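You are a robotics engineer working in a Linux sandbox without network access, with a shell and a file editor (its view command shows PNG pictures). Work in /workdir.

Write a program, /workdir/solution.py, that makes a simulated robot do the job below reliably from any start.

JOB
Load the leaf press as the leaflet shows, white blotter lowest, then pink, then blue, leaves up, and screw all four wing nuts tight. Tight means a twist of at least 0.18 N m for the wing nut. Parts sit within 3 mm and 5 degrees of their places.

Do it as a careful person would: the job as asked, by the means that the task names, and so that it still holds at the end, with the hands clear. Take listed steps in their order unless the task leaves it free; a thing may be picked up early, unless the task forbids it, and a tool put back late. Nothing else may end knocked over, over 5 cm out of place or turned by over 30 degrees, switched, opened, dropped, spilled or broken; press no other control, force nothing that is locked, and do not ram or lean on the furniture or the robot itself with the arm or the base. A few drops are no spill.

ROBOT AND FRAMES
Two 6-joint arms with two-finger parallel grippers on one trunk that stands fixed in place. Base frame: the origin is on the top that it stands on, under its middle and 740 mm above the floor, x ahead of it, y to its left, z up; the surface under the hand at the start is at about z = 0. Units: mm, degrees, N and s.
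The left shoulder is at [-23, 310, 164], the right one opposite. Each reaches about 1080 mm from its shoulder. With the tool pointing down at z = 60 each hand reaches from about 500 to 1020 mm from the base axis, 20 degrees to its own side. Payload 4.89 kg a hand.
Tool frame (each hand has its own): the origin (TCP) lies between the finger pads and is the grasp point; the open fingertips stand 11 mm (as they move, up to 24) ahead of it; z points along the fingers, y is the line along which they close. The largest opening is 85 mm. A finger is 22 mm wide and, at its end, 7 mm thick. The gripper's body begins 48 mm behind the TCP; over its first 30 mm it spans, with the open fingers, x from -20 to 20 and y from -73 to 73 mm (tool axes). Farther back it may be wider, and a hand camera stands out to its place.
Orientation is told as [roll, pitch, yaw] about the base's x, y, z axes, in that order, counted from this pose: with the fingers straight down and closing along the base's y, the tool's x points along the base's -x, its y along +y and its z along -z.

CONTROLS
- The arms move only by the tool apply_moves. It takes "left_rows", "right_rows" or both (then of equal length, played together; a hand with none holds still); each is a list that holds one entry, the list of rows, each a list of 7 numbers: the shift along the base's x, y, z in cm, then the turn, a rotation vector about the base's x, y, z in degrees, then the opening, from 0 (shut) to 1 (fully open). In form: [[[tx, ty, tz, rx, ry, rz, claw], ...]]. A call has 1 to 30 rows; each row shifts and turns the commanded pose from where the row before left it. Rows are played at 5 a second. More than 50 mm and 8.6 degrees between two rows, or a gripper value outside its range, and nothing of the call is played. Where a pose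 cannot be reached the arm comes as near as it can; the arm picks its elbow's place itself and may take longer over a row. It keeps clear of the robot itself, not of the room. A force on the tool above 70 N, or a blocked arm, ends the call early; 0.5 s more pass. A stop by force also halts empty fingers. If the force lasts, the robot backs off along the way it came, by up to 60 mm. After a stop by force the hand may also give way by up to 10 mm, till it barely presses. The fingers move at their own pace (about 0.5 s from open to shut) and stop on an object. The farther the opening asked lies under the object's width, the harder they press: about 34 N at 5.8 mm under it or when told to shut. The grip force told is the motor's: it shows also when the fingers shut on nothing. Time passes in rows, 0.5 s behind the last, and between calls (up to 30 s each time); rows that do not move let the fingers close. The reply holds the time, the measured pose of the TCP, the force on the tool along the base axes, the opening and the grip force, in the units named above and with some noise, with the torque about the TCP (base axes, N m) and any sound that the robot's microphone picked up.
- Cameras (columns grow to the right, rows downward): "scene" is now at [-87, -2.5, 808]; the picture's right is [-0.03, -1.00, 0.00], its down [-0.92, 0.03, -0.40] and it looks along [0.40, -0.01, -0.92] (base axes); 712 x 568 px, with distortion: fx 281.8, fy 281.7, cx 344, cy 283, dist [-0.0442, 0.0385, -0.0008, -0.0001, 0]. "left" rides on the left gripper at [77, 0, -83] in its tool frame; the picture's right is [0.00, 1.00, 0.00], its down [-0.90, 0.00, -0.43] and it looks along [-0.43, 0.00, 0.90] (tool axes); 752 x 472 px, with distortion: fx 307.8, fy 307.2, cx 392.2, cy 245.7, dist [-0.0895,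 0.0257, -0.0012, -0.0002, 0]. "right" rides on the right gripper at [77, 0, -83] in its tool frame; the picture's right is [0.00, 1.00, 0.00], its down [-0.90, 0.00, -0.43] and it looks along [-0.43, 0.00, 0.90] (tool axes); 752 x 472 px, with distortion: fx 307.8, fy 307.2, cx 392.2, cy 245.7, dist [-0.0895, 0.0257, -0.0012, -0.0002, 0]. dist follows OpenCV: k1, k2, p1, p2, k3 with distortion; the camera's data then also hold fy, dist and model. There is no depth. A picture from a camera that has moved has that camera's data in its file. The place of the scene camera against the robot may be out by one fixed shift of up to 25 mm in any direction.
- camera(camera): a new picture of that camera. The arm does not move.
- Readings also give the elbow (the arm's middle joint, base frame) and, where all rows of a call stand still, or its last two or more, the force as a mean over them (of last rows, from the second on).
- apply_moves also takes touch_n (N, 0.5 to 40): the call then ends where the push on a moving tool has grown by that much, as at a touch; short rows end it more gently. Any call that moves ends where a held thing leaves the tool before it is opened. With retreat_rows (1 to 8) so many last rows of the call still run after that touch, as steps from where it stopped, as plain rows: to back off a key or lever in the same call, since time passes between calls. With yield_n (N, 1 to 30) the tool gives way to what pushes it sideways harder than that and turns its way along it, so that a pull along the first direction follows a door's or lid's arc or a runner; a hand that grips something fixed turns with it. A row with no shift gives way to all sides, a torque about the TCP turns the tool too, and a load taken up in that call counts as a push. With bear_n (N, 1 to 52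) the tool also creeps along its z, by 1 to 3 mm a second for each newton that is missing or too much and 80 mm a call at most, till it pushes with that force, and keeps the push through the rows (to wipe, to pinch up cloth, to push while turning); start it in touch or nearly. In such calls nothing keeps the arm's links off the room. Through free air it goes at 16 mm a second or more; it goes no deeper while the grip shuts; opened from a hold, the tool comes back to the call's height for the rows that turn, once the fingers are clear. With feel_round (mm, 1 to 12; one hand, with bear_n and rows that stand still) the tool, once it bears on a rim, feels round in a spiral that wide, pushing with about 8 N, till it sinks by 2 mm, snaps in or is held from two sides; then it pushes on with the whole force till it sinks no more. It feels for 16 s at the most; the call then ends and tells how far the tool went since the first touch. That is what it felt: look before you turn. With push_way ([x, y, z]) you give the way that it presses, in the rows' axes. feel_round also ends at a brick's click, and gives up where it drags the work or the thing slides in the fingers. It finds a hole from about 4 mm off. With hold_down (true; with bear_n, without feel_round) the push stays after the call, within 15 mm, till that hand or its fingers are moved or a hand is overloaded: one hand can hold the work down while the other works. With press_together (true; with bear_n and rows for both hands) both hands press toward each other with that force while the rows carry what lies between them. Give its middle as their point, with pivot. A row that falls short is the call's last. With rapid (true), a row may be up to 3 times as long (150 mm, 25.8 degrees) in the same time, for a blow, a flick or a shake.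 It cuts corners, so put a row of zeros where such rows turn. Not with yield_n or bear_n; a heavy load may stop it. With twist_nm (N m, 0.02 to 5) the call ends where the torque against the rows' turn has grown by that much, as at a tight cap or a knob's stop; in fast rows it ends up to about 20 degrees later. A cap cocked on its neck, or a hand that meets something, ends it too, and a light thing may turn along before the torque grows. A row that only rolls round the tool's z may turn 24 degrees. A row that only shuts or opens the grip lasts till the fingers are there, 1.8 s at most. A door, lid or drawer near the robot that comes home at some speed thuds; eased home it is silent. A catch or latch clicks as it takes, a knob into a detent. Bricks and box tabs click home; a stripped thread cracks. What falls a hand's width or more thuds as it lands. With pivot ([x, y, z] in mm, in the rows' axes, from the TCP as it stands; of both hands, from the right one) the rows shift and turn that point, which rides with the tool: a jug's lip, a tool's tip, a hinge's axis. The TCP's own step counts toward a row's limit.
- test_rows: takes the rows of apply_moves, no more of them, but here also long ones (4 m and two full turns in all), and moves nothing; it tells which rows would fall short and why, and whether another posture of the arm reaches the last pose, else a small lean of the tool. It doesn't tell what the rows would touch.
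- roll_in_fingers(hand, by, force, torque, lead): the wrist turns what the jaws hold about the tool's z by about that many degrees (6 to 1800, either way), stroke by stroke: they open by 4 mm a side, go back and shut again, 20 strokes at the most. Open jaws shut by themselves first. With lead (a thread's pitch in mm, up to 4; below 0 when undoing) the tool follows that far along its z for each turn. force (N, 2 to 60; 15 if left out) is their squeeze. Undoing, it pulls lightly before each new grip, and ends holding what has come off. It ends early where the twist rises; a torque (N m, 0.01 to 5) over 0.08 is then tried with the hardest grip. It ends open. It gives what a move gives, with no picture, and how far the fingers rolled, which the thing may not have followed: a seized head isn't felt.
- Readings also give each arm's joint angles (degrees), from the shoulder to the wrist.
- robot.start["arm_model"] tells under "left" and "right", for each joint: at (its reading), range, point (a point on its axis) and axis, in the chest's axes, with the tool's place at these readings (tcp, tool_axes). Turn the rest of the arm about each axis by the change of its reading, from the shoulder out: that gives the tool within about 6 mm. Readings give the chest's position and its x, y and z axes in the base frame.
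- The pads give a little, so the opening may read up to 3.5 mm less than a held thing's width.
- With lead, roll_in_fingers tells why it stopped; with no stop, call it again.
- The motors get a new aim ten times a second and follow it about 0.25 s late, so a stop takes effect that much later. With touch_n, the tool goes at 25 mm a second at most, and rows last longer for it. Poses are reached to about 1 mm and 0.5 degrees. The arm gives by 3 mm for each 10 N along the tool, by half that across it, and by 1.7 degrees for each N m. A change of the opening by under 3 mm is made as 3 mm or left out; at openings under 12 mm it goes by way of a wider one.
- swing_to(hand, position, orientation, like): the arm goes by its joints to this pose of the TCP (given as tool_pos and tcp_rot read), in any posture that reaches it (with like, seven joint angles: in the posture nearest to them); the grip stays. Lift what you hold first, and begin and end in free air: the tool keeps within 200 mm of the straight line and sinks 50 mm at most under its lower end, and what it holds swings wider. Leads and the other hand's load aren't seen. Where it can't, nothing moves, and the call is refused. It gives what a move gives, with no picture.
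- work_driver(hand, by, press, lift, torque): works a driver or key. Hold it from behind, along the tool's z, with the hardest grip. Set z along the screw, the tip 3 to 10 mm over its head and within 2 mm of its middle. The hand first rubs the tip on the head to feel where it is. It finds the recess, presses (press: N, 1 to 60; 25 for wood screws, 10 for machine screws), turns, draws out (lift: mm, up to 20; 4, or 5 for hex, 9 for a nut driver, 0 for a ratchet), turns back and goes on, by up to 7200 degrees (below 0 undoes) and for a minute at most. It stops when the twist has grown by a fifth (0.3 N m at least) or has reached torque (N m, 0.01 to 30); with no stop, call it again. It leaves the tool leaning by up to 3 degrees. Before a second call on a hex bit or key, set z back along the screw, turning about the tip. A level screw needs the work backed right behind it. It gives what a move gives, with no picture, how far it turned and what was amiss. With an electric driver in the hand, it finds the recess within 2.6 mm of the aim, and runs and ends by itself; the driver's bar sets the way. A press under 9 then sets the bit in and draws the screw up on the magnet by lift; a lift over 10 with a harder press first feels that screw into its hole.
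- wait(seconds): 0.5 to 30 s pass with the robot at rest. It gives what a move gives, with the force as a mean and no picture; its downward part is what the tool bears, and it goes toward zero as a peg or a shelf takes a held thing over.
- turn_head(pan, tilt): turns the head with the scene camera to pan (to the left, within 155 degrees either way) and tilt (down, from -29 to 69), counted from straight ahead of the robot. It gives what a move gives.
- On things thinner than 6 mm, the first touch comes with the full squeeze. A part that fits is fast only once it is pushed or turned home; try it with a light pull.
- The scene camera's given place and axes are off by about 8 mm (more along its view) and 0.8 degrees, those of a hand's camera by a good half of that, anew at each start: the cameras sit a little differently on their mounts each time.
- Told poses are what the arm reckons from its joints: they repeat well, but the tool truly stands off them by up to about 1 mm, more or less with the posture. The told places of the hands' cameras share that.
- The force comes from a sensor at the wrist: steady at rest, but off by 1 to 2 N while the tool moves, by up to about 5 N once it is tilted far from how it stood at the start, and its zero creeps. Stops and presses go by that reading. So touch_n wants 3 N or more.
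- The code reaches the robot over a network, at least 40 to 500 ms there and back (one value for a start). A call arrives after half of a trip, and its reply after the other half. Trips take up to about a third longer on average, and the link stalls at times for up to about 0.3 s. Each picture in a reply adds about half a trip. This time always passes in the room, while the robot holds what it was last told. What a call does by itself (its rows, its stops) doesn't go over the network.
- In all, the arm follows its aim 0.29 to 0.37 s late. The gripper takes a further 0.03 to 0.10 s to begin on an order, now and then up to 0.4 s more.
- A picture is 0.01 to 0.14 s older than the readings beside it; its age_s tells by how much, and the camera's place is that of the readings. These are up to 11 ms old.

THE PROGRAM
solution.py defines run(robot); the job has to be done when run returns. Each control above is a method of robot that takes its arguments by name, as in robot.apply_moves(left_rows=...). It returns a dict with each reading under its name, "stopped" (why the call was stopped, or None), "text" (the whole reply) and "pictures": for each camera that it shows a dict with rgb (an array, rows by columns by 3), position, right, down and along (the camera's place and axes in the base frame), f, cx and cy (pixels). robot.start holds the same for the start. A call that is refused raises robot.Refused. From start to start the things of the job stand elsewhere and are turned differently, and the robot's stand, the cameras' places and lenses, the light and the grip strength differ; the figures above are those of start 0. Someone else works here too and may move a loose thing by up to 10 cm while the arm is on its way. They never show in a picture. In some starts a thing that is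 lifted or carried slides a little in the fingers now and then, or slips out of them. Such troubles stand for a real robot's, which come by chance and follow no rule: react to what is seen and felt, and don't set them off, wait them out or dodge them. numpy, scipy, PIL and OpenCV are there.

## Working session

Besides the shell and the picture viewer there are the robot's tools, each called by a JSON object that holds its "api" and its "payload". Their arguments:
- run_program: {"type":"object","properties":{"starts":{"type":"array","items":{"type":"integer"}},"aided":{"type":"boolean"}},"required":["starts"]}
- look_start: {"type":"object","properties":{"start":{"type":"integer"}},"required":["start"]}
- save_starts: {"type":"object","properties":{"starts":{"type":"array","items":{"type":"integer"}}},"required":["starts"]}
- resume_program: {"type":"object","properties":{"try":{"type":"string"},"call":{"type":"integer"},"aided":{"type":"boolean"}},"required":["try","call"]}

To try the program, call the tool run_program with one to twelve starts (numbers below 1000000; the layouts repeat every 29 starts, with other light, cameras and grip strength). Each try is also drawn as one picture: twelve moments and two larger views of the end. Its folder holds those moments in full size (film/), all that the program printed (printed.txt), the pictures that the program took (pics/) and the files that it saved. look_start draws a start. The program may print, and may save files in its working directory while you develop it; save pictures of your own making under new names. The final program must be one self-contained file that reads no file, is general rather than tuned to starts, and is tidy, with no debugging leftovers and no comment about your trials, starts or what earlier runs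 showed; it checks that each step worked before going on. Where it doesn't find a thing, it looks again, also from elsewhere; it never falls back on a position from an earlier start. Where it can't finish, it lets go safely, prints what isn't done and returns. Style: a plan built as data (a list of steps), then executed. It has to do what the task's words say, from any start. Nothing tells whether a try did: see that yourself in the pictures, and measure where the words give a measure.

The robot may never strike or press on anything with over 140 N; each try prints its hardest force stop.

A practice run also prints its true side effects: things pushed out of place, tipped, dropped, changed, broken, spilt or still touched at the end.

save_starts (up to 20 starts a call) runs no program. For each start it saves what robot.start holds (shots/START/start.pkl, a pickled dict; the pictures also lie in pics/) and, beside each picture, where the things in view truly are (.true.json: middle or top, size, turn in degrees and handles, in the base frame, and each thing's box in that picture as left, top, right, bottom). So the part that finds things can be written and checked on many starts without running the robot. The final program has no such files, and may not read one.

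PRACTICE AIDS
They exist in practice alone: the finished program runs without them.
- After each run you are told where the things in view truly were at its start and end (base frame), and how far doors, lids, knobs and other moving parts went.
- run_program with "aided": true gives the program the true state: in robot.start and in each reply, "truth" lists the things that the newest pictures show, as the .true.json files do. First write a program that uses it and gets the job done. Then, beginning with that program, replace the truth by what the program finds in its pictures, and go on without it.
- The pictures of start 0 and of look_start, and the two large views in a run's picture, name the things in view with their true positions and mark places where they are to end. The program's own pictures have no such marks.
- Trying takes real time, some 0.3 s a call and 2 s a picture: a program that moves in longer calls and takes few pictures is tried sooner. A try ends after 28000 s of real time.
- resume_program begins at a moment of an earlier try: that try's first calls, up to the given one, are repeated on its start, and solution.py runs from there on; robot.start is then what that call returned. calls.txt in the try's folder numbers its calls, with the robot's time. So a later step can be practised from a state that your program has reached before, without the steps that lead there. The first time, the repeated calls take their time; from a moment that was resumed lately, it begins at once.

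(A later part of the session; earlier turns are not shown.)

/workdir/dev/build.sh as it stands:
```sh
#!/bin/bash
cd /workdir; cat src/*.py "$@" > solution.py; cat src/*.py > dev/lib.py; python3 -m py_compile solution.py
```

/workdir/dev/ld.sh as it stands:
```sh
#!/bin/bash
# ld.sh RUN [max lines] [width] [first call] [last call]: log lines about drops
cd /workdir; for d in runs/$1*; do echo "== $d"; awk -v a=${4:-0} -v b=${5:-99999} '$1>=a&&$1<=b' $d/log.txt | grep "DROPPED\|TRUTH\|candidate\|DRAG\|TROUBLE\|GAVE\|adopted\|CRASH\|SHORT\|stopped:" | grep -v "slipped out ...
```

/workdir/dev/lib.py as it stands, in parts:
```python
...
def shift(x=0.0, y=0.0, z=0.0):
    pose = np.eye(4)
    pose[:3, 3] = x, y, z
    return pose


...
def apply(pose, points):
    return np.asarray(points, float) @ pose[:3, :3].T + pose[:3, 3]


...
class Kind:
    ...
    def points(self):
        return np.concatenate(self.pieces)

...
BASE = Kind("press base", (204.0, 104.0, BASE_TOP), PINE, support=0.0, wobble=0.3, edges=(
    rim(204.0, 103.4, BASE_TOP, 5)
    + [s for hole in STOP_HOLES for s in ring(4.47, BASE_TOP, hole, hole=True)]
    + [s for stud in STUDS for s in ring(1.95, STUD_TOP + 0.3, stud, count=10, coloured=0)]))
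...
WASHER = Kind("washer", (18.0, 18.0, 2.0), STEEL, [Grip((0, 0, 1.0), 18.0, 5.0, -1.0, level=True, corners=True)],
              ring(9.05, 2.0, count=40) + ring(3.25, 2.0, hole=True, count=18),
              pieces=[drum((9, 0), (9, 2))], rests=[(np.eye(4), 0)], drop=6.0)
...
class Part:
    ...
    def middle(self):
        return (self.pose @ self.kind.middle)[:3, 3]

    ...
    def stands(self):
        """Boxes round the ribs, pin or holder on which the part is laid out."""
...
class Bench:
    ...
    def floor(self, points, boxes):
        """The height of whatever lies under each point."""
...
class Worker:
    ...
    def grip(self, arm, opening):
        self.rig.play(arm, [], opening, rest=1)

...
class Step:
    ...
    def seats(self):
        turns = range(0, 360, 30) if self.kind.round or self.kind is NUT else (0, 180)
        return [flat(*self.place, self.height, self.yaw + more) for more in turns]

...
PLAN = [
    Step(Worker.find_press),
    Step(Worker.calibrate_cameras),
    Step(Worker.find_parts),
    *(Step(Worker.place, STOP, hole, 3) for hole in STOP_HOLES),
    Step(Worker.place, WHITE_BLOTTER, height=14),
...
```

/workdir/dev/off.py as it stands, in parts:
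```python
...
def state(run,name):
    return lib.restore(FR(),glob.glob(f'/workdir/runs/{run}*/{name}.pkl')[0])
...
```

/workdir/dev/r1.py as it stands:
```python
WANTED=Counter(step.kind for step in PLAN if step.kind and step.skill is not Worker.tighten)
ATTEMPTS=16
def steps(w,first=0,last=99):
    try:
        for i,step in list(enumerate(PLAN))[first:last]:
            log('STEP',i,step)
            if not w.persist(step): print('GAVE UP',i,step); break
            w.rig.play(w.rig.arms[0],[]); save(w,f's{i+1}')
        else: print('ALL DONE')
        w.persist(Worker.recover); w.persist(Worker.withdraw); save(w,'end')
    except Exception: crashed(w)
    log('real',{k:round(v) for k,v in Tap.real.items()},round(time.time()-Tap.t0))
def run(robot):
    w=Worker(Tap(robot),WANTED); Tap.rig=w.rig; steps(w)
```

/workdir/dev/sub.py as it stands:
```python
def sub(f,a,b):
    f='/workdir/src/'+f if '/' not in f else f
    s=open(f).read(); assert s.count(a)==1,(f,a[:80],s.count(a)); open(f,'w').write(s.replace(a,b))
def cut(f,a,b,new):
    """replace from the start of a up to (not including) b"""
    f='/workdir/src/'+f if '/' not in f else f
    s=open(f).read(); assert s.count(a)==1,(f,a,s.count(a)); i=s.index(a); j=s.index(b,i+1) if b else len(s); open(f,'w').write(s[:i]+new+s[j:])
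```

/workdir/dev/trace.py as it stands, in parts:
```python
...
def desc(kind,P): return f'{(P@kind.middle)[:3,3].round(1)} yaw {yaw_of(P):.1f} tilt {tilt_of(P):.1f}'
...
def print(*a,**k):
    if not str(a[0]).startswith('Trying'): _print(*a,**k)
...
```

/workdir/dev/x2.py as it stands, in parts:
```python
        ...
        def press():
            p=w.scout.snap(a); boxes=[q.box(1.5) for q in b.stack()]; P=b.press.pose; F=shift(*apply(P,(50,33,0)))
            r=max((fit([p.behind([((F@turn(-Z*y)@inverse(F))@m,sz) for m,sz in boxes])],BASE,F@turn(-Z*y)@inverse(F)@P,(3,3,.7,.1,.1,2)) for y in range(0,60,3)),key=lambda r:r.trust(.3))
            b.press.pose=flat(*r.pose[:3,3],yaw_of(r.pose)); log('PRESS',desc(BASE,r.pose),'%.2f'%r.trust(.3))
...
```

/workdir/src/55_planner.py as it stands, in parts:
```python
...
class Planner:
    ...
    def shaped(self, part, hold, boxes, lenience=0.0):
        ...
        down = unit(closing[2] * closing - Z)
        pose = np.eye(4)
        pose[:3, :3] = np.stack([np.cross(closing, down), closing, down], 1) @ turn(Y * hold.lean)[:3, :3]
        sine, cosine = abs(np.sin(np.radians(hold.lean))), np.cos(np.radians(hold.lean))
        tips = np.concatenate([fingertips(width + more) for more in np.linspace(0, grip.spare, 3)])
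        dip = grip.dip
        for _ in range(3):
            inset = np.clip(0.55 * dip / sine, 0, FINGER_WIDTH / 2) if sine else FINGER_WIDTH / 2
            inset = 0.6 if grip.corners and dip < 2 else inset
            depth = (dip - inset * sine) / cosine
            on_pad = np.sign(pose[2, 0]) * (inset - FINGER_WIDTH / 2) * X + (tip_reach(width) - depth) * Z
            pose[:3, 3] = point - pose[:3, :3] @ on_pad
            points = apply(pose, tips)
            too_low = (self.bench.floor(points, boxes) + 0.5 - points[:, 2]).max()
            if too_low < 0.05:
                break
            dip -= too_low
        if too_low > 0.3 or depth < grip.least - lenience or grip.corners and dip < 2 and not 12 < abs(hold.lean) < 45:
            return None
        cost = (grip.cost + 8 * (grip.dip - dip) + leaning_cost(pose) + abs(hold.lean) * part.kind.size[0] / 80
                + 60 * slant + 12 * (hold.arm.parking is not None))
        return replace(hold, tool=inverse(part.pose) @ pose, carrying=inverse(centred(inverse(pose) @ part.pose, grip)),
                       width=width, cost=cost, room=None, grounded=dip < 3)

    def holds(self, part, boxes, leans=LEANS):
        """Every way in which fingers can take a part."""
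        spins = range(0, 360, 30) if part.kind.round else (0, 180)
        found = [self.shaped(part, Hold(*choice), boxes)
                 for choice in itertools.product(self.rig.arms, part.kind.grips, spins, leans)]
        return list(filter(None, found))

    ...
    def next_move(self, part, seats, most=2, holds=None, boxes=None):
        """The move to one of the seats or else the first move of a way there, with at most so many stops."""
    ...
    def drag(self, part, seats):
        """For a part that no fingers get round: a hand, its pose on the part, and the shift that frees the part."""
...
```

```bash
cd /workdir && dev/py - <<'E'
from sub import *
sub('55_planner.py','if grip.corners and dip < 2 else inset','if grip.corners and dip < 4 else inset')
sub('55_planner.py','or grip.corners and dip < 2 and','or grip.corners and dip < 4 and')
sub('55_planner.py','''        spins = range(0, 360, 30) if part.kind.round else (0, 180)
''','''        spins = np.arange(0, 360, 30) + self.chance.uniform(0, 30) * part.strayed if part.kind.round else (0, 180)
''')
E
dev/build.sh dev/trace.py dev/r1.py; cat > /tmp/q.py <<'E'
from off import *
lib.log=lambda *a:None
import time
w=state('044_start6','s14'); b,pl=w.bench,w.planner
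for p in state('044_start6','s3').bench.loose: b.stands+=p.stands()
print(desc(BASE,b.press.pose))
R=np.random.default_rng(1); im=None; res=[]
for i in range(40):
    xy=np.array([215,540])+R.uniform()*np.array([130,-270])+R.normal(0,45,2)
    boxes=b.boxes(); pts=apply(shift(*xy,0),WASHER.points()); f=b.floor(pts,boxes)
    if np.ptp(f)>1: continue
    part=Part(WASHER,shift(*xy,f.max()),strayed=True); b.loose.append(part); t=time.time()
    mv=pl.next_move(part,PLAN[14].seats()); d=None if mv else pl.drag(part,PLAN[14].seats())
    print(part.middle(),mv and (mv.hold.arm.name[0],round(mv.hold.spin),mv.hold.lean,mv.stops),d and (d[0].name,d[2]),round(time.time()-t)); b.loose.pop()
E
dev/py /tmp/q.py
```

```text
[366.1 275.6   7.1] yaw 114.3 tilt 0.0
[250.5 429.3  21. ] ('l', 169, -18, 0) None 2
[229.9 485.4   7. ] ('r', 128, -32, 0) None 1
[309.7 509.6   7. ] ('l', 121, -25, 0) None 1
[255.  272.5   1. ] ('l', 0, 18, 0) None 1
[180.  491.7   1. ] ('l', 174, -32, 0) None 2
[323.8 404.3   1. ] ('l', 87, 18, 0) None 3
[209.6 404.8   1. ] None ('right', array([ -0., -50.,   0.])) 9
[243.1 336.1   1. ] ('l', 138, -18, 0) None 3
[206.3 465.4   7. ] ('l', 192, -25, 0) None 3
[283.  379.3   1. ] ('l', 120, -18, 0) None 2
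[177.4 559.1   1. ] ('l', 29, 25, 0) None 2
[272.8 289.2   1. ] ('l', 21, 18, 0) None 1
[287.  291.5   1. ] ('l', 20, 18, 0) None 1
[241.5 278.7   1. ] ('l', 111, -18, 0) None 1
[253.7 494.3   7. ] ('l', 12, 25, 0) None 1
[283.8 459.8  21. ] ('l', 34, 18, 0) None 2
[249.8 487.5   7. ] None ('left', array([-15.3,  37. ,   0. ])) 5
[296.6 367.8   1. ] None ('right', array([-100.,    0.,    0.])) 7
[246.3 325.1   1. ] ('l', 123, -18, 0) None 2
[241.6 443.3  21. ] ('l', 169, -18, 0) None 3
[239.9 508.7   7. ] ('l', 28, 32, 0) None 3
[254.9 390.4   1. ] ('l', 253, -18, 0) None 3
```

```bash
cd /workdir && dev/build.sh dev/trace.py dev/r1.py dev/drop.py
```

```text
(no output)
```

{"api": "run_program", "payload": {"starts": [8,9], "aided": true}}

```text
start 8: the program ran to its end; ended at 3707 s after 7293 calls; force stops 1, the hardest at 70 N; side effects: press washer2 is still touched; picture: runs/055_start8/film.png
truly, at the start (base frame, mm): leaf press base middle [313.0, 223.0, 34.0], turned -137.0 degrees; end stop middle [296.0, 452.0, 29.0], turned -86.0 degrees; ivy blotter middle [414.0, 459.0, 16.0], turned 4.0 degrees; drying card middle [430.0, -153.0, 16.0], turned 0.0 degrees; fern blotter middle [400.0, 634.0, 16.0], turned 4.0 degrees; drying card middle [429.0, 23.0, 16.0], turned 0.0 degrees; willow blotter middle [407.0, 547.0, 16.0], turned 4.0 degrees; drying card middle [429.0, -65.0, 16.0], turned 0.0 degrees; pressing plate middle [262.0, 578.0, 19.0], turned -86.0 degrees; clamp batten middle [209.0, -19.0, 12.0], turned -94.0 degrees; clamp batten middle [235.0, -161.0, 12.0], turned -23.0 degrees; wide washer middle [190.0, 635.0, 15.0], turned -86.0 degrees; wide washer middle [193.0, 585.0, 15.0], turned -86.0 degrees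; wide washer middle [197.0, 536.0, 15.0], turned -86.0 degrees; wide washer middle [201.0, 486.0, 15.0], turned -86.0 degrees; wing nut middle [155.0, 48.0, 7.0], turned -54.0 degrees
truly, at the end (base frame, mm): leaf press base middle [280.0, 211.0, 34.0], turned -138.0 degrees; end stop middle [216.0, 153.0, 25.0], turned 8.0 degrees; end stop middle [344.0, 268.0, 25.0], turned -14.0 degrees; fern blotter middle [281.0, 210.0, 22.0], turned 42.0 degrees; willow blotter middle [281.0, 210.0, 29.0], turned 42.0 degrees; pressing plate middle [280.0, 210.0, 39.0], turned -138.0 degrees; clamp batten middle [243.0, 178.0, 49.0], turned 132.0 degrees; clamp batten middle [141.0, 94.0, 6.0], turned 131.0 degrees; wide washer middle [190.0, 635.0, 15.0], turned -86.0 degrees; wide washer middle [193.0, 585.0, 15.0], turned -86.0 degrees; wide washer middle [197.0, 535.0, 79.0], turned -83.0 degrees; wide washer middle [261.0, 262.0, 15.0], turned 82.0 degrees; wing nut middle [156.0, 45.0, 6.0], turned -56.0 degrees; wing nut middle [116.0, -33.0, 7.0], turned 159.0 degrees; parts board middle [337.0, 541.0, 9.0], turned -86.0 degrees
FAILED [14, 15, 16, 17]

start 9: the program ran to its end; ended at 2527 s after 1403 calls; force stops 0; side effects: none; picture: runs/055_start9/film.png
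truly, at the start (base frame, mm): leaf press base middle [232.0, -36.0, 34.0], turned -172.0 degrees; end stop middle [307.0, 173.0, 29.0], turned -83.0 degrees; end stop middle [266.0, 144.0, 29.0], turned -83.0 degrees; ivy blotter middle [424.0, 184.0, 16.0], turned 7.0 degrees; drying card middle [425.0, -458.0, 16.0], turned 0.0 degrees; fern blotter middle [403.0, 359.0, 16.0], turned 7.0 degrees; drying card middle [425.0, -282.0, 16.0], turned 0.0 degrees; willow blotter middle [414.0, 272.0, 16.0], turned 7.0 degrees; drying card middle [425.0, -370.0, 16.0], turned 0.0 degrees; pressing plate middle [268.0, 297.0, 19.0], turned -83.0 degrees; clamp batten middle [169.0, -356.0, 10.0], turned -173.0 degrees; clamp batten middle [123.0, -245.0, 6.0], turned 86.0 degrees; wide washer middle [193.0, 351.0, 15.0], turned -83.0 degrees; wide washer middle [199.0, 302.0, 15.0], turned -83.0 degrees; wide washer middle [205.0, 252.0, 15.0], turned -83.0 degrees; wide washer middle [210.0, 202.0, 15.0], turned -83.0 degrees
truly, at the end (base frame, mm): leaf press base middle [232.0, -36.0, 34.0], turned -172.0 degrees; end stop middle [146.0, -48.0, 25.0], turned -169.0 degrees; end stop middle [317.0, -24.0, 25.0], turned -71.0 degrees; drying card middle [232.0, -36.0, 32.0], turned 8.0 degrees; pressing plate middle [233.0, -35.0, 39.0], turned -172.0 degrees; clamp batten middle [183.0, -43.0, 49.0], turned 98.0 degrees; clamp batten middle [282.0, -29.0, 49.0], turned 98.0 degrees; wide washer middle [177.0, -10.0, 56.0], turned -144.0 degrees; wide washer middle [188.0, -76.0, 56.0], turned 174.0 degrees; wide washer middle [277.0, 3.0, 56.0], turned -108.0 degrees; wing nut middle [311.0, -431.0, 12.0], turned 60.0 degrees; wing nut middle [64.0, -311.0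, 7.0], turned 73.0 degrees; wing nut middle [187.0, -494.0, 6.0], turned 30.0 degrees; parts board middle [347.0, 264.0, 9.0], turned -83.0 degrees; parts board middle [355.0, -370.0, 7.0], turned -90.0 degrees
FAILED []
```

```bash
cd /workdir; dev/ld.sh 055_start9 80 120
```

```text
== runs/055_start9
88 p22 candidate wing nut 0.78 [62.7 -310.6 5.8] yaw 125.6 tilt 95.6
113 p26 DROPPED end stop row 2 at [359. -17. 104.]
117 p27 TRUTH end stop [317.0, -24.0, 25.0] -71.0 0 [3.0, 47.0]
120 p28 candidate end stop 1.0 [317.5 -22.4 25.2] yaw -0.1 tilt 0.4
120 p28 adopted
134 p30 DROPPED end stop row 19 at [252. 83. 104.]
138 p31 TRUTH end stop [268.0, 66.0, 4.0] -158.0 90 [-1.0, 9.0]
141 p32 candidate end stop 1.0 [268.5 67.5 4.2] yaw 117.1 tilt 89.5
171 p36 TRUTH end stop [157.0, 76.0, 4.0] 90.0 90 [-2.0, 10.0]
209 p42 DROPPED white blotter row 4 at [331. 114. 89.]
216 p44 candidate white blotter 0.62 [395.6 158.9 19.5] yaw 6.6 tilt 2.2
245 p51 TRUTH ivy blotter [232.0, -36.0, 16.0] 8.0 0 [14.0, 17.0]
289 p60 DROPPED pink blotter row 11 at [216. 72. 89.]
293 p61 TRUTH fern blotter [241.0, 86.0, 2.0] 9.0 0 [0.0, 3.0]
296 p62 candidate pink blotter 1.0 [241.2 87.3 2.7] yaw 8.6 tilt 0.1
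320 p66 TRUTH fern blotter [151.0, 110.0, 2.0] 120.0 0 [0.0, 3.0]
344 p72 TRUTH fern blotter [232.0, -36.0, 23.0] 8.0 0 [21.0, 24.0]
418 p88 DROPPED drying card row 9 at [301. -178. 88.]
422 p89 TRUTH drying card [351.0, -226.0, 6.0] 6.0 7 [0.0, 13.0]
425 p90 candidate drying card 0.99 [350.9 -226.3 8.4] yaw 6.2 tilt 6.3
471 p99 DROPPED pressing plate row 7 at [250. 185. 89.]
475 p100 TRUTH pressing plate [253.0, 230.0, 20.0] -125.0 3 [12.0, 29.0]
478 p101 candidate pressing plate 0.88 [253.2 229.4 20.5] yaw 54.9 tilt 3.0
509 p108 TRUTH pressing plate [233.0, -36.0, 39.0] -172.0 0 [34.0, 43.0]
554 p116 DROPPED clamp batten row 9 at [242. -143. 89.]
558 p117 TRUTH clamp batten [298.0, -165.0, 6.0] -106.0 180 [0.0, 12.0]
561 p118 candidate clamp batten 0.96 [296.9 -163.7 11.8] yaw 75.8 tilt 11.0
586 p124 TRUTH clamp batten [183.0, -43.0, 49.0] 98.0 180 [43.0, 55.0]
591 p125 TROUBLE the washer is not where it was
597 p127 candidate washer 0.97 [233.2 197.4 18.] yaw -0.0 tilt 0.0
617 p131 TROUBLE the fingers did not close on the washer
679 p141 DROPPED washer row 18 at [233. -37. 88.]
683 p142 TRUTH wide washer [234.0, -34.0, 44.0] 159.0 0 [43.0, 45.0]
686 p143 candidate washer 1.0 [234.1 -33.8 44.5] yaw -0.0 tilt 0.1
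696 p145 stopped: stopped in row 2 (right hand): the held thing left the tool; the commanded pose is now the measured on
697 p145 TROUBLE the fingers did not close on the washer
702 p146 TRUTH wide washer [229.0, -30.0, 44.0] 159.0 0 [43.0, 45.0]
702 p146 TROUBLE the washer is not where it was
708 p148 candidate washer 1.0 [228.8 -29.6 44.3] yaw -0.0 tilt 0.9
718 p150 stopped: stopped in row 2 (right hand): the held thing left the tool; the commanded pose is now the measured on
719 p150 TROUBLE the fingers did not close on the washer
724 p151 TRUTH wide washer [234.0, -23.0, 44.0] 162.0 0 [43.0, 45.0]
724 p151 TROUBLE the washer is not where it was
730 p153 candidate washer 1.0 [233.5 -22.8 47.] yaw -0.0 tilt 0.1
741 p155 TROUBLE the fingers did not close on the washer
746 p156 TRUTH wide washer [229.0, -21.0, 44.0] 162.0 0 [43.0, 45.0]
746 p156 TROUBLE the washer is not where it was
752 p158 candidate washer 1.0 [228.8 -20.7 44.5] yaw -0.0 tilt 0.1
764 p160 TROUBLE the fingers did not close on the washer
769 p161 TRUTH wide washer [231.0, -19.0, 44.0] 165.0 0 [43.0, 45.0]
796 p166 TRUTH wide washer [188.0, -75.0, 56.0] 174.0 0 [55.0, 57.0]
809 p168 DROPPED washer row 10 at [300. 143. 88.]
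813 p169 TRUTH wide washer [292.0, 162.0, 19.0] -138.0 0 [18.0, 20.0]
816 p170 candidate washer 1.0 [292. 161.9 15.1] yaw -0.0 tilt 0.3
816 p170 DRAG [292. 161.9 15.1] yaw -0.0 tilt 0.3 left [63.6 -63.6 0.]
831 p171 TRUTH wide washer [301.0, 153.0, 19.0] -137.0 0 [18.0, 20.0]
834 p172 candidate washer 0.83 [300.4 154.9 29.8] yaw -0.1 tilt 0.0
841 p174 DRAG [300.5 154.5 18.4] yaw -0.0 tilt 0.6 left [30.6 -73.9 0.]
853 p175 TRUTH wide washer [309.0, 136.0, 14.0] -161.0 69 [3.0, 25.0]
856 p176 candidate washer 0.6 None
859 p177 candidate washer 0.6 None
859 p177 candidate washer 0.6 None
867 p178 candidate washer 0.6 None
867 p178 candidate washer 0.6 None
870 p179 candidate washer 0.6 None
870 p179 candidate washer 0.6 None
873 p180 candidate washer 0.6 None
873 p180 candidate washer 0.6 None
880 p181 candidate washer 0.6 None
880 p181 candidate washer 0.6 None
883 p182 candidate washer 0.6 None
883 p182 candidate washer 0.6 None
886 p183 candidate washer 0.6 None
886 p183 candidate washer 0.6 None
892 p184 candidate washer 0.6 None
892 p184 candidate washer 0.6 None
895 p185 candidate washer 0.6 None
895 p185 candidate washer 0.6 None
899 p186 candidate washer 0.6 None
899 p186 candidate washer 0.6 None
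```

```bash
cd /workdir && dev/ld.sh 055_start8 100 130
```

```text
== runs/055_start8
105 p24 DROPPED end stop row 24 at [293. 384. 105.]
109 p25 TRUTH end stop [351.0, 335.0, 4.0] 121.0 90 [-1.0, 9.0]
112 p26 candidate end stop 0.84 [351.3 334.7 4.1] yaw 30.7 tilt 88.8
138 p31 TRUTH end stop [375.0, 282.0, 25.0] -4.0 0 [3.0, 47.0]
152 p33 DROPPED end stop row 1 at [296. 451. 104.]
156 p34 TRUTH end stop [296.0, 451.0, 29.0] -89.0 0 [7.0, 51.0]
159 p35 candidate end stop 1.0 [296. 450.8 34.7] yaw 0.5 tilt 0.1
195 p42 TRUTH end stop [251.0, 164.0, 25.0] 14.0 0 [3.0, 47.0]
208 p44 DROPPED white blotter row 10 at [388. 143. 88.]
212 p45 TRUTH ivy blotter [403.0, 172.0, 2.0] 40.0 0 [0.0, 3.0]
215 p46 candidate white blotter 1.0 [403. 171.3 2.6] yaw 39.8 tilt 0.6
231 p50 TROUBLE the fingers met something beside the white blotter
272 p59 TRUTH ivy blotter [313.0, 224.0, 16.0] 43.0 0 [14.0, 17.0]
286 p61 DROPPED drying card row 8 at [387. 143. 88.]
290 p62 TRUTH drying card [396.0, 126.0, 5.0] 37.0 3 [0.0, 10.0]
293 p63 candidate drying card 1.0 [396.1 124.8 5.6] yaw 36.6 tilt 3.0
323 p70 TRUTH drying card [313.0, 223.0, 19.0] 43.0 0 [17.0, 21.0]
339 p72 DROPPED pink blotter row 12 at [421. 242. 149.]
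343 p73 TRUTH fern blotter [450.0, 320.0, 9.0] 28.0 5 [0.0, 19.0]
346 p74 candidate pink blotter 1.0 [450.7 319.1 9.1] yaw 28.1 tilt 5.1
374 p81 TRUTH fern blotter [313.0, 222.0, 23.0] 43.0 0 [21.0, 24.0]
392 p84 DROPPED drying card row 0 at [338. 203. 88.]
396 p85 TRUTH drying card [379.0, 155.0, 2.0] 43.0 0 [0.0, 4.0]
399 p86 candidate drying card 0.97 [379.3 154.2 2.2] yaw 42.8 tilt 0.7
409 p88 DRAG [378.9 155. 2.3] yaw 42.8 tilt 0.1 left [40. 0. 0.]
417 p88 stopped: stopped in row 10 (left hand): the force on the tool passed its limit at 70 N (the readings are from after the st
422 p89 TRUTH drying card [391.0, 155.0, 2.0] 43.0 0 [0.0, 4.0]
425 p90 candidate drying card 1.0 [390.9 154.6 2.2] yaw 42.9 tilt 0.1
455 p97 TRUTH drying card [313.0, 223.0, 26.0] 43.0 0 [24.0, 28.0]
526 p113 DROPPED pressing plate row 2 at [297. 558. 89.]
533 p115 candidate pressing plate 0.95 [261.6 577.9 18.3] yaw 95.6 tilt 3.6
562 p122 TRUTH pressing plate [313.0, 222.0, 39.0] -136.0 0 [34.0, 43.0]
608 p131 DROPPED clamp batten row 2 at [276. 188. 83.]
612 p132 TRUTH clamp batten [257.0, 172.0, 51.0] 133.0 169 [43.0, 59.0]
615 p133 candidate clamp batten 0.6 None
619 p134 candidate clamp batten 0.6 None
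619 p134 candidate clamp batten 0.61 [353.4 268.4 33.1] yaw 132.4 tilt 6.3
619 p134 TROUBLE no clamp batten was found that a hand can take
625 p136 candidate clamp batten 0.83 [345.2 258.3 17.8] yaw 132.4 tilt 25.7
625 p136 TROUBLE no clamp batten was found that a hand can take
631 p138 candidate clamp batten 0.82 [233.7 161.1 10.] yaw 133.7 tilt 6.0
631 p138 DRAG [233.7 161.1 10.] yaw 133.7 tilt 6.0 left [-55.4 -23. 0.]
646 p140 candidate clamp batten 0.84 [359. 270. 26.] yaw 134.1 tilt 10.1
646 p140 TROUBLE no clamp batten was found that a hand can take
652 p142 candidate clamp batten 0.69 [344.9 258.9 29.2] yaw 134.3 tilt 10.1
652 p142 TROUBLE no clamp batten was found that a hand can take
658 p144 candidate clamp batten 0.9 [233.8 160.8 10.6] yaw 133.9 tilt 7.7
658 p144 DRAG [233.8 160.8 10.6] yaw 133.9 tilt 7.7 left [-42.4 -42.4 0.]
672 p146 candidate clamp batten 0.82 [357.8 268.6 28.6] yaw 132.8 tilt 8.8
672 p146 TROUBLE no clamp batten was found that a hand can take
678 p148 candidate clamp batten 0.86 [229.2 157.2 6.9] yaw 132.0 tilt 12.7
678 p148 DRAG [229.2 157.2 6.9] yaw 132.0 tilt 12.7 left [-35.4 -35.4 0.]
689 p149 TRUTH clamp batten [317.0, 224.0, 49.0] -46.0 0 [43.0, 55.0]
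689 p149 TRUTH clamp batten [225.0, 138.0, 51.0] 134.0 169 [43.0, 59.0]
692 p150 candidate clamp batten 0.94 [327.5 240.8 13.8] yaw 133.7 tilt 20.9
692 p150 TROUBLE no clamp batten was found that a hand can take
698 p152 candidate clamp batten 0.79 [318.5 224.5 54.3] yaw 133.2 tilt 10.2
720 p156 TRUTH clamp batten [123.0, 838.0, 279.0] -116.0 1 [272.0, 285.0]
737 p160 TRUTH clamp batten [243.0, 155.0, 49.0] 134.0 0 [43.0, 55.0]
737 p160 TRUTH clamp batten [141.0, 94.0, 6.0] 131.0 180 [0.0, 12.0]
754 p163 DROPPED washer row 2 at [294. 247. 78.]
759 p164 TRUTH wide washer [259.0, 229.0, 15.0] 89.0 180 [14.0, 16.0]
762 p165 candidate washer 0.91 [259.2 228.7 15.1] yaw -0.0 tilt 0.3
762 p165 DRAG [259.2 228.7 15.1] yaw -0.0 tilt 0.3 right [0. 80. 0.]
775 p165 SHORT right [257.7 306.8 107.4] [-0.4 0.1 10.4] [0. 0. 0.] q [68.9 40.1 75.2 120.5 103.8 68.4] other [-99.9 -12.3 107.7 9
778 p165 SHORT right [258.1 306.7 107.4] [0. 0. 10.4] [0. 0. 0.] q [68.9 40.1 75.2 120.5 103.8 68.4] other [-99.9 -12.3 107.7 95.4
781 p165 SHORT right [258.1 306.7 107.4] [0. 0. 10.4] [0. 0. 0.] q [68.9 40.1 75.2 120.5 103.8 68.4] other [-99.9 -12.3 107.7 95.4
784 p165 SHORT right [258.1 306.7 107.4] [0. 0. 10.4] [0. 0. 0.] q [68.9 40.1 75.2 120.5 103.8 68.4] other [-99.9 -12.3 107.7 95.4
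787 p165 SHORT right [258.1 306.7 107.4] [0. 0. 10.4] [0. 0. 0.] q [68.9 40.1 75.2 120.5 103.8 68.4] other [-99.9 -12.3 107.7 95.4
790 p165 SHORT right [258.1 306.7 107.4] [0. 0. 10.4] [0. 0. 0.] q [68.9 40.1 75.2 120.5 103.8 68.4] other [-99.9 -12.3 107.7 95.4
793 p165 SHORT right [258.1 306.7 107.4] [0. 0. 10.4] [0. 0. 0.] q [68.9 40.1 75.2 120.5 103.8 68.4] other [-99.9 -12.3 107.7 95.4
797 p165 TROUBLE there is no clear way for the right hand
800 p165 SHORT right [258.1 306.7 107.4] [0. 0. 10.4] [0. 0. 0.] q [68.9 40.1 75.2 120.5 103.8 68.4] other [-99.9 -12.3 107.7 95.4
800 p165 TROUBLE the right hand fell short
803 p165 SHORT right [258.1 306.7 107.4] [0. 0. 10.4] [0. 0. 0.] q [68.9 40.1 75.2 120.5 103.8 68.4] other [-99.9 -12.3 107.7 95.4
803 p165 TROUBLE the right hand fell short
806 p165 SHORT right [258.1 306.7 107.4] [0. 0. 10.4] [0. 0. 0.] q [68.9 40.1 75.2 120.5 103.8 68.4] other [-99.9 -12.3 107.7 95.4
806 p165 TROUBLE the right hand fell short
809 p165 SHORT right [258.1 306.7 107.4] [0. 0. 10.4] [0. 0. 0.] q [68.9 40.1 75.2 120.5 103.8 68.4] other [-99.9 -12.3 107.7 95.4
809 p165 TROUBLE the right hand fell short
812 p165 SHORT right [258.1 306.7 107.4] [0. 0. 10.4] [0. 0. 0.] q [68.9 40.1 75.2 120.5 103.8 68.4] other [-99.9 -12.3 107.7 95.4
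812 p165 TROUBLE the right hand fell short
815 p165 SHORT right [258.1 306.7 107.4] [0. 0. 10.4] [0. 0. 0.] q [68.9 40.1 75.2 120.5 103.8 68.4] other [-99.9 -12.3 107.7 95.4
815 p165 TROUBLE the right hand fell short
818 p165 SHORT right [258.1 306.7 107.4] [0. 0. 10.4] [0. 0. 0.] q [68.9 40.1 75.2 120.5 103.8 68.4] other [-99.9 -12.3 107.7 95.4
818 p165 TROUBLE the right hand fell short
821 p165 SHORT right [258.1 306.7 107.4] [0. 0. 10.4] [0. 0. 0.] q [68.9 40.1 75.2 120.5 103.8 68.4] other [-99.9 -12.3 107.7 95.4
821 p165 TROUBLE the right hand fell short
824 p165 SHORT right [258.1 306.7 107.4] [0. 0. 10.4] [0. 0. 0.] q [68.9 40.1 75.2 120.5 103.8 68.4] other [-99.9 -12.3 107.7 95.4
824 p165 TROUBLE the right hand fell short
827 p165 SHORT right [258.1 306.7 107.4] [0. 0. 10.4] [0. 0. 0.] q [68.9 40.1 75.2 120.5 103.8 68.4] other [-99.9 -12.3 107.7 95.4
827 p165 TROUBLE the right hand fell short
830 p165 SHORT right [258.1 306.7 107.4] [0. 0. 10.4] [0. 0. 0.] q [68.9 40.1 75.2 120.5 103.8 68.4] other [-99.9 -12.3 107.7 95.4
830 p165 TROUBLE the right hand fell short
833 p165 SHORT right [258.1 306.7 107.4] [0. 0. 10.4] [0. 0. 0.] q [68.9 40.1 75.2 120.5 103.8 68.4] other [-99.9 -12.3 107.7 95.4
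833 p165 TROUBLE the right hand fell short
833 p165 GAVE UP 14 place: washer at (50.0, 33.0), 56 mm up
836 p165 SHORT right [258.1 306.7 107.4] [0. 0. 10.4] [0. 0. 0.] q [68.9 40.1 75.2 120.5 103.8 68.4] other [-99.9 -12.3 107.7 95.4
836 p165 TROUBLE the right hand fell short
839 p165 SHORT right [258.1 306.7 107.4] [0. 0. 10.4] [0. 0. 0.] q [68.9 40.1 75.2 120.5 103.8 68.4] other [-99.9 -12.3 107.7 95.4
```

```bash
cd /workdir; wc -l src/* dev/*
```

```text
     111 src/00_head.py
     198 src/10_arm.py
     226 src/20_motion.py
     220 src/30_parts.py
     386 src/40_vision.py
     150 src/50_bench.py
     235 src/55_planner.py
     279 src/60_looking.py
     447 src/70_skills.py
      54 src/80_plan.py
       2 dev/build.sh
      63 dev/cal.py
       3 dev/cal_left.pkl
       3 dev/cal_right.pkl
  148329 dev/d8.pkl
      51 dev/drop.py
      24 dev/e1.py
      23 dev/e2.py
      22 dev/e3.py
      25 dev/e4.py
      33 dev/e5.py
      24 dev/e6.py
      40 dev/fitcol.py
      27 dev/guard.py
      48 dev/guard2.py
      16 dev/kin0.py
     201 dev/layouts.pkl
       3 dev/ld.sh
       3 dev/lg.sh
    2306 dev/lib.py
      31 dev/mini.py
      14 dev/mk_truth.py
      32 dev/off.py
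      15 dev/ov.py
      19 dev/ov2.py
      51 dev/plan_test.py
       2 dev/py
      14 dev/r1.py
       2 dev/r2.py
       4 dev/res.sh
      40 dev/shorts.txt
       7 dev/sub.py
      52 dev/trace.py
      29 dev/tri.py
     367 dev/truth.pkl
      26 dev/viz.py
      41 dev/x1.py
      48 dev/x2.py
      28 dev/x3.py
      42 dev/x4.py
  154416 total
```

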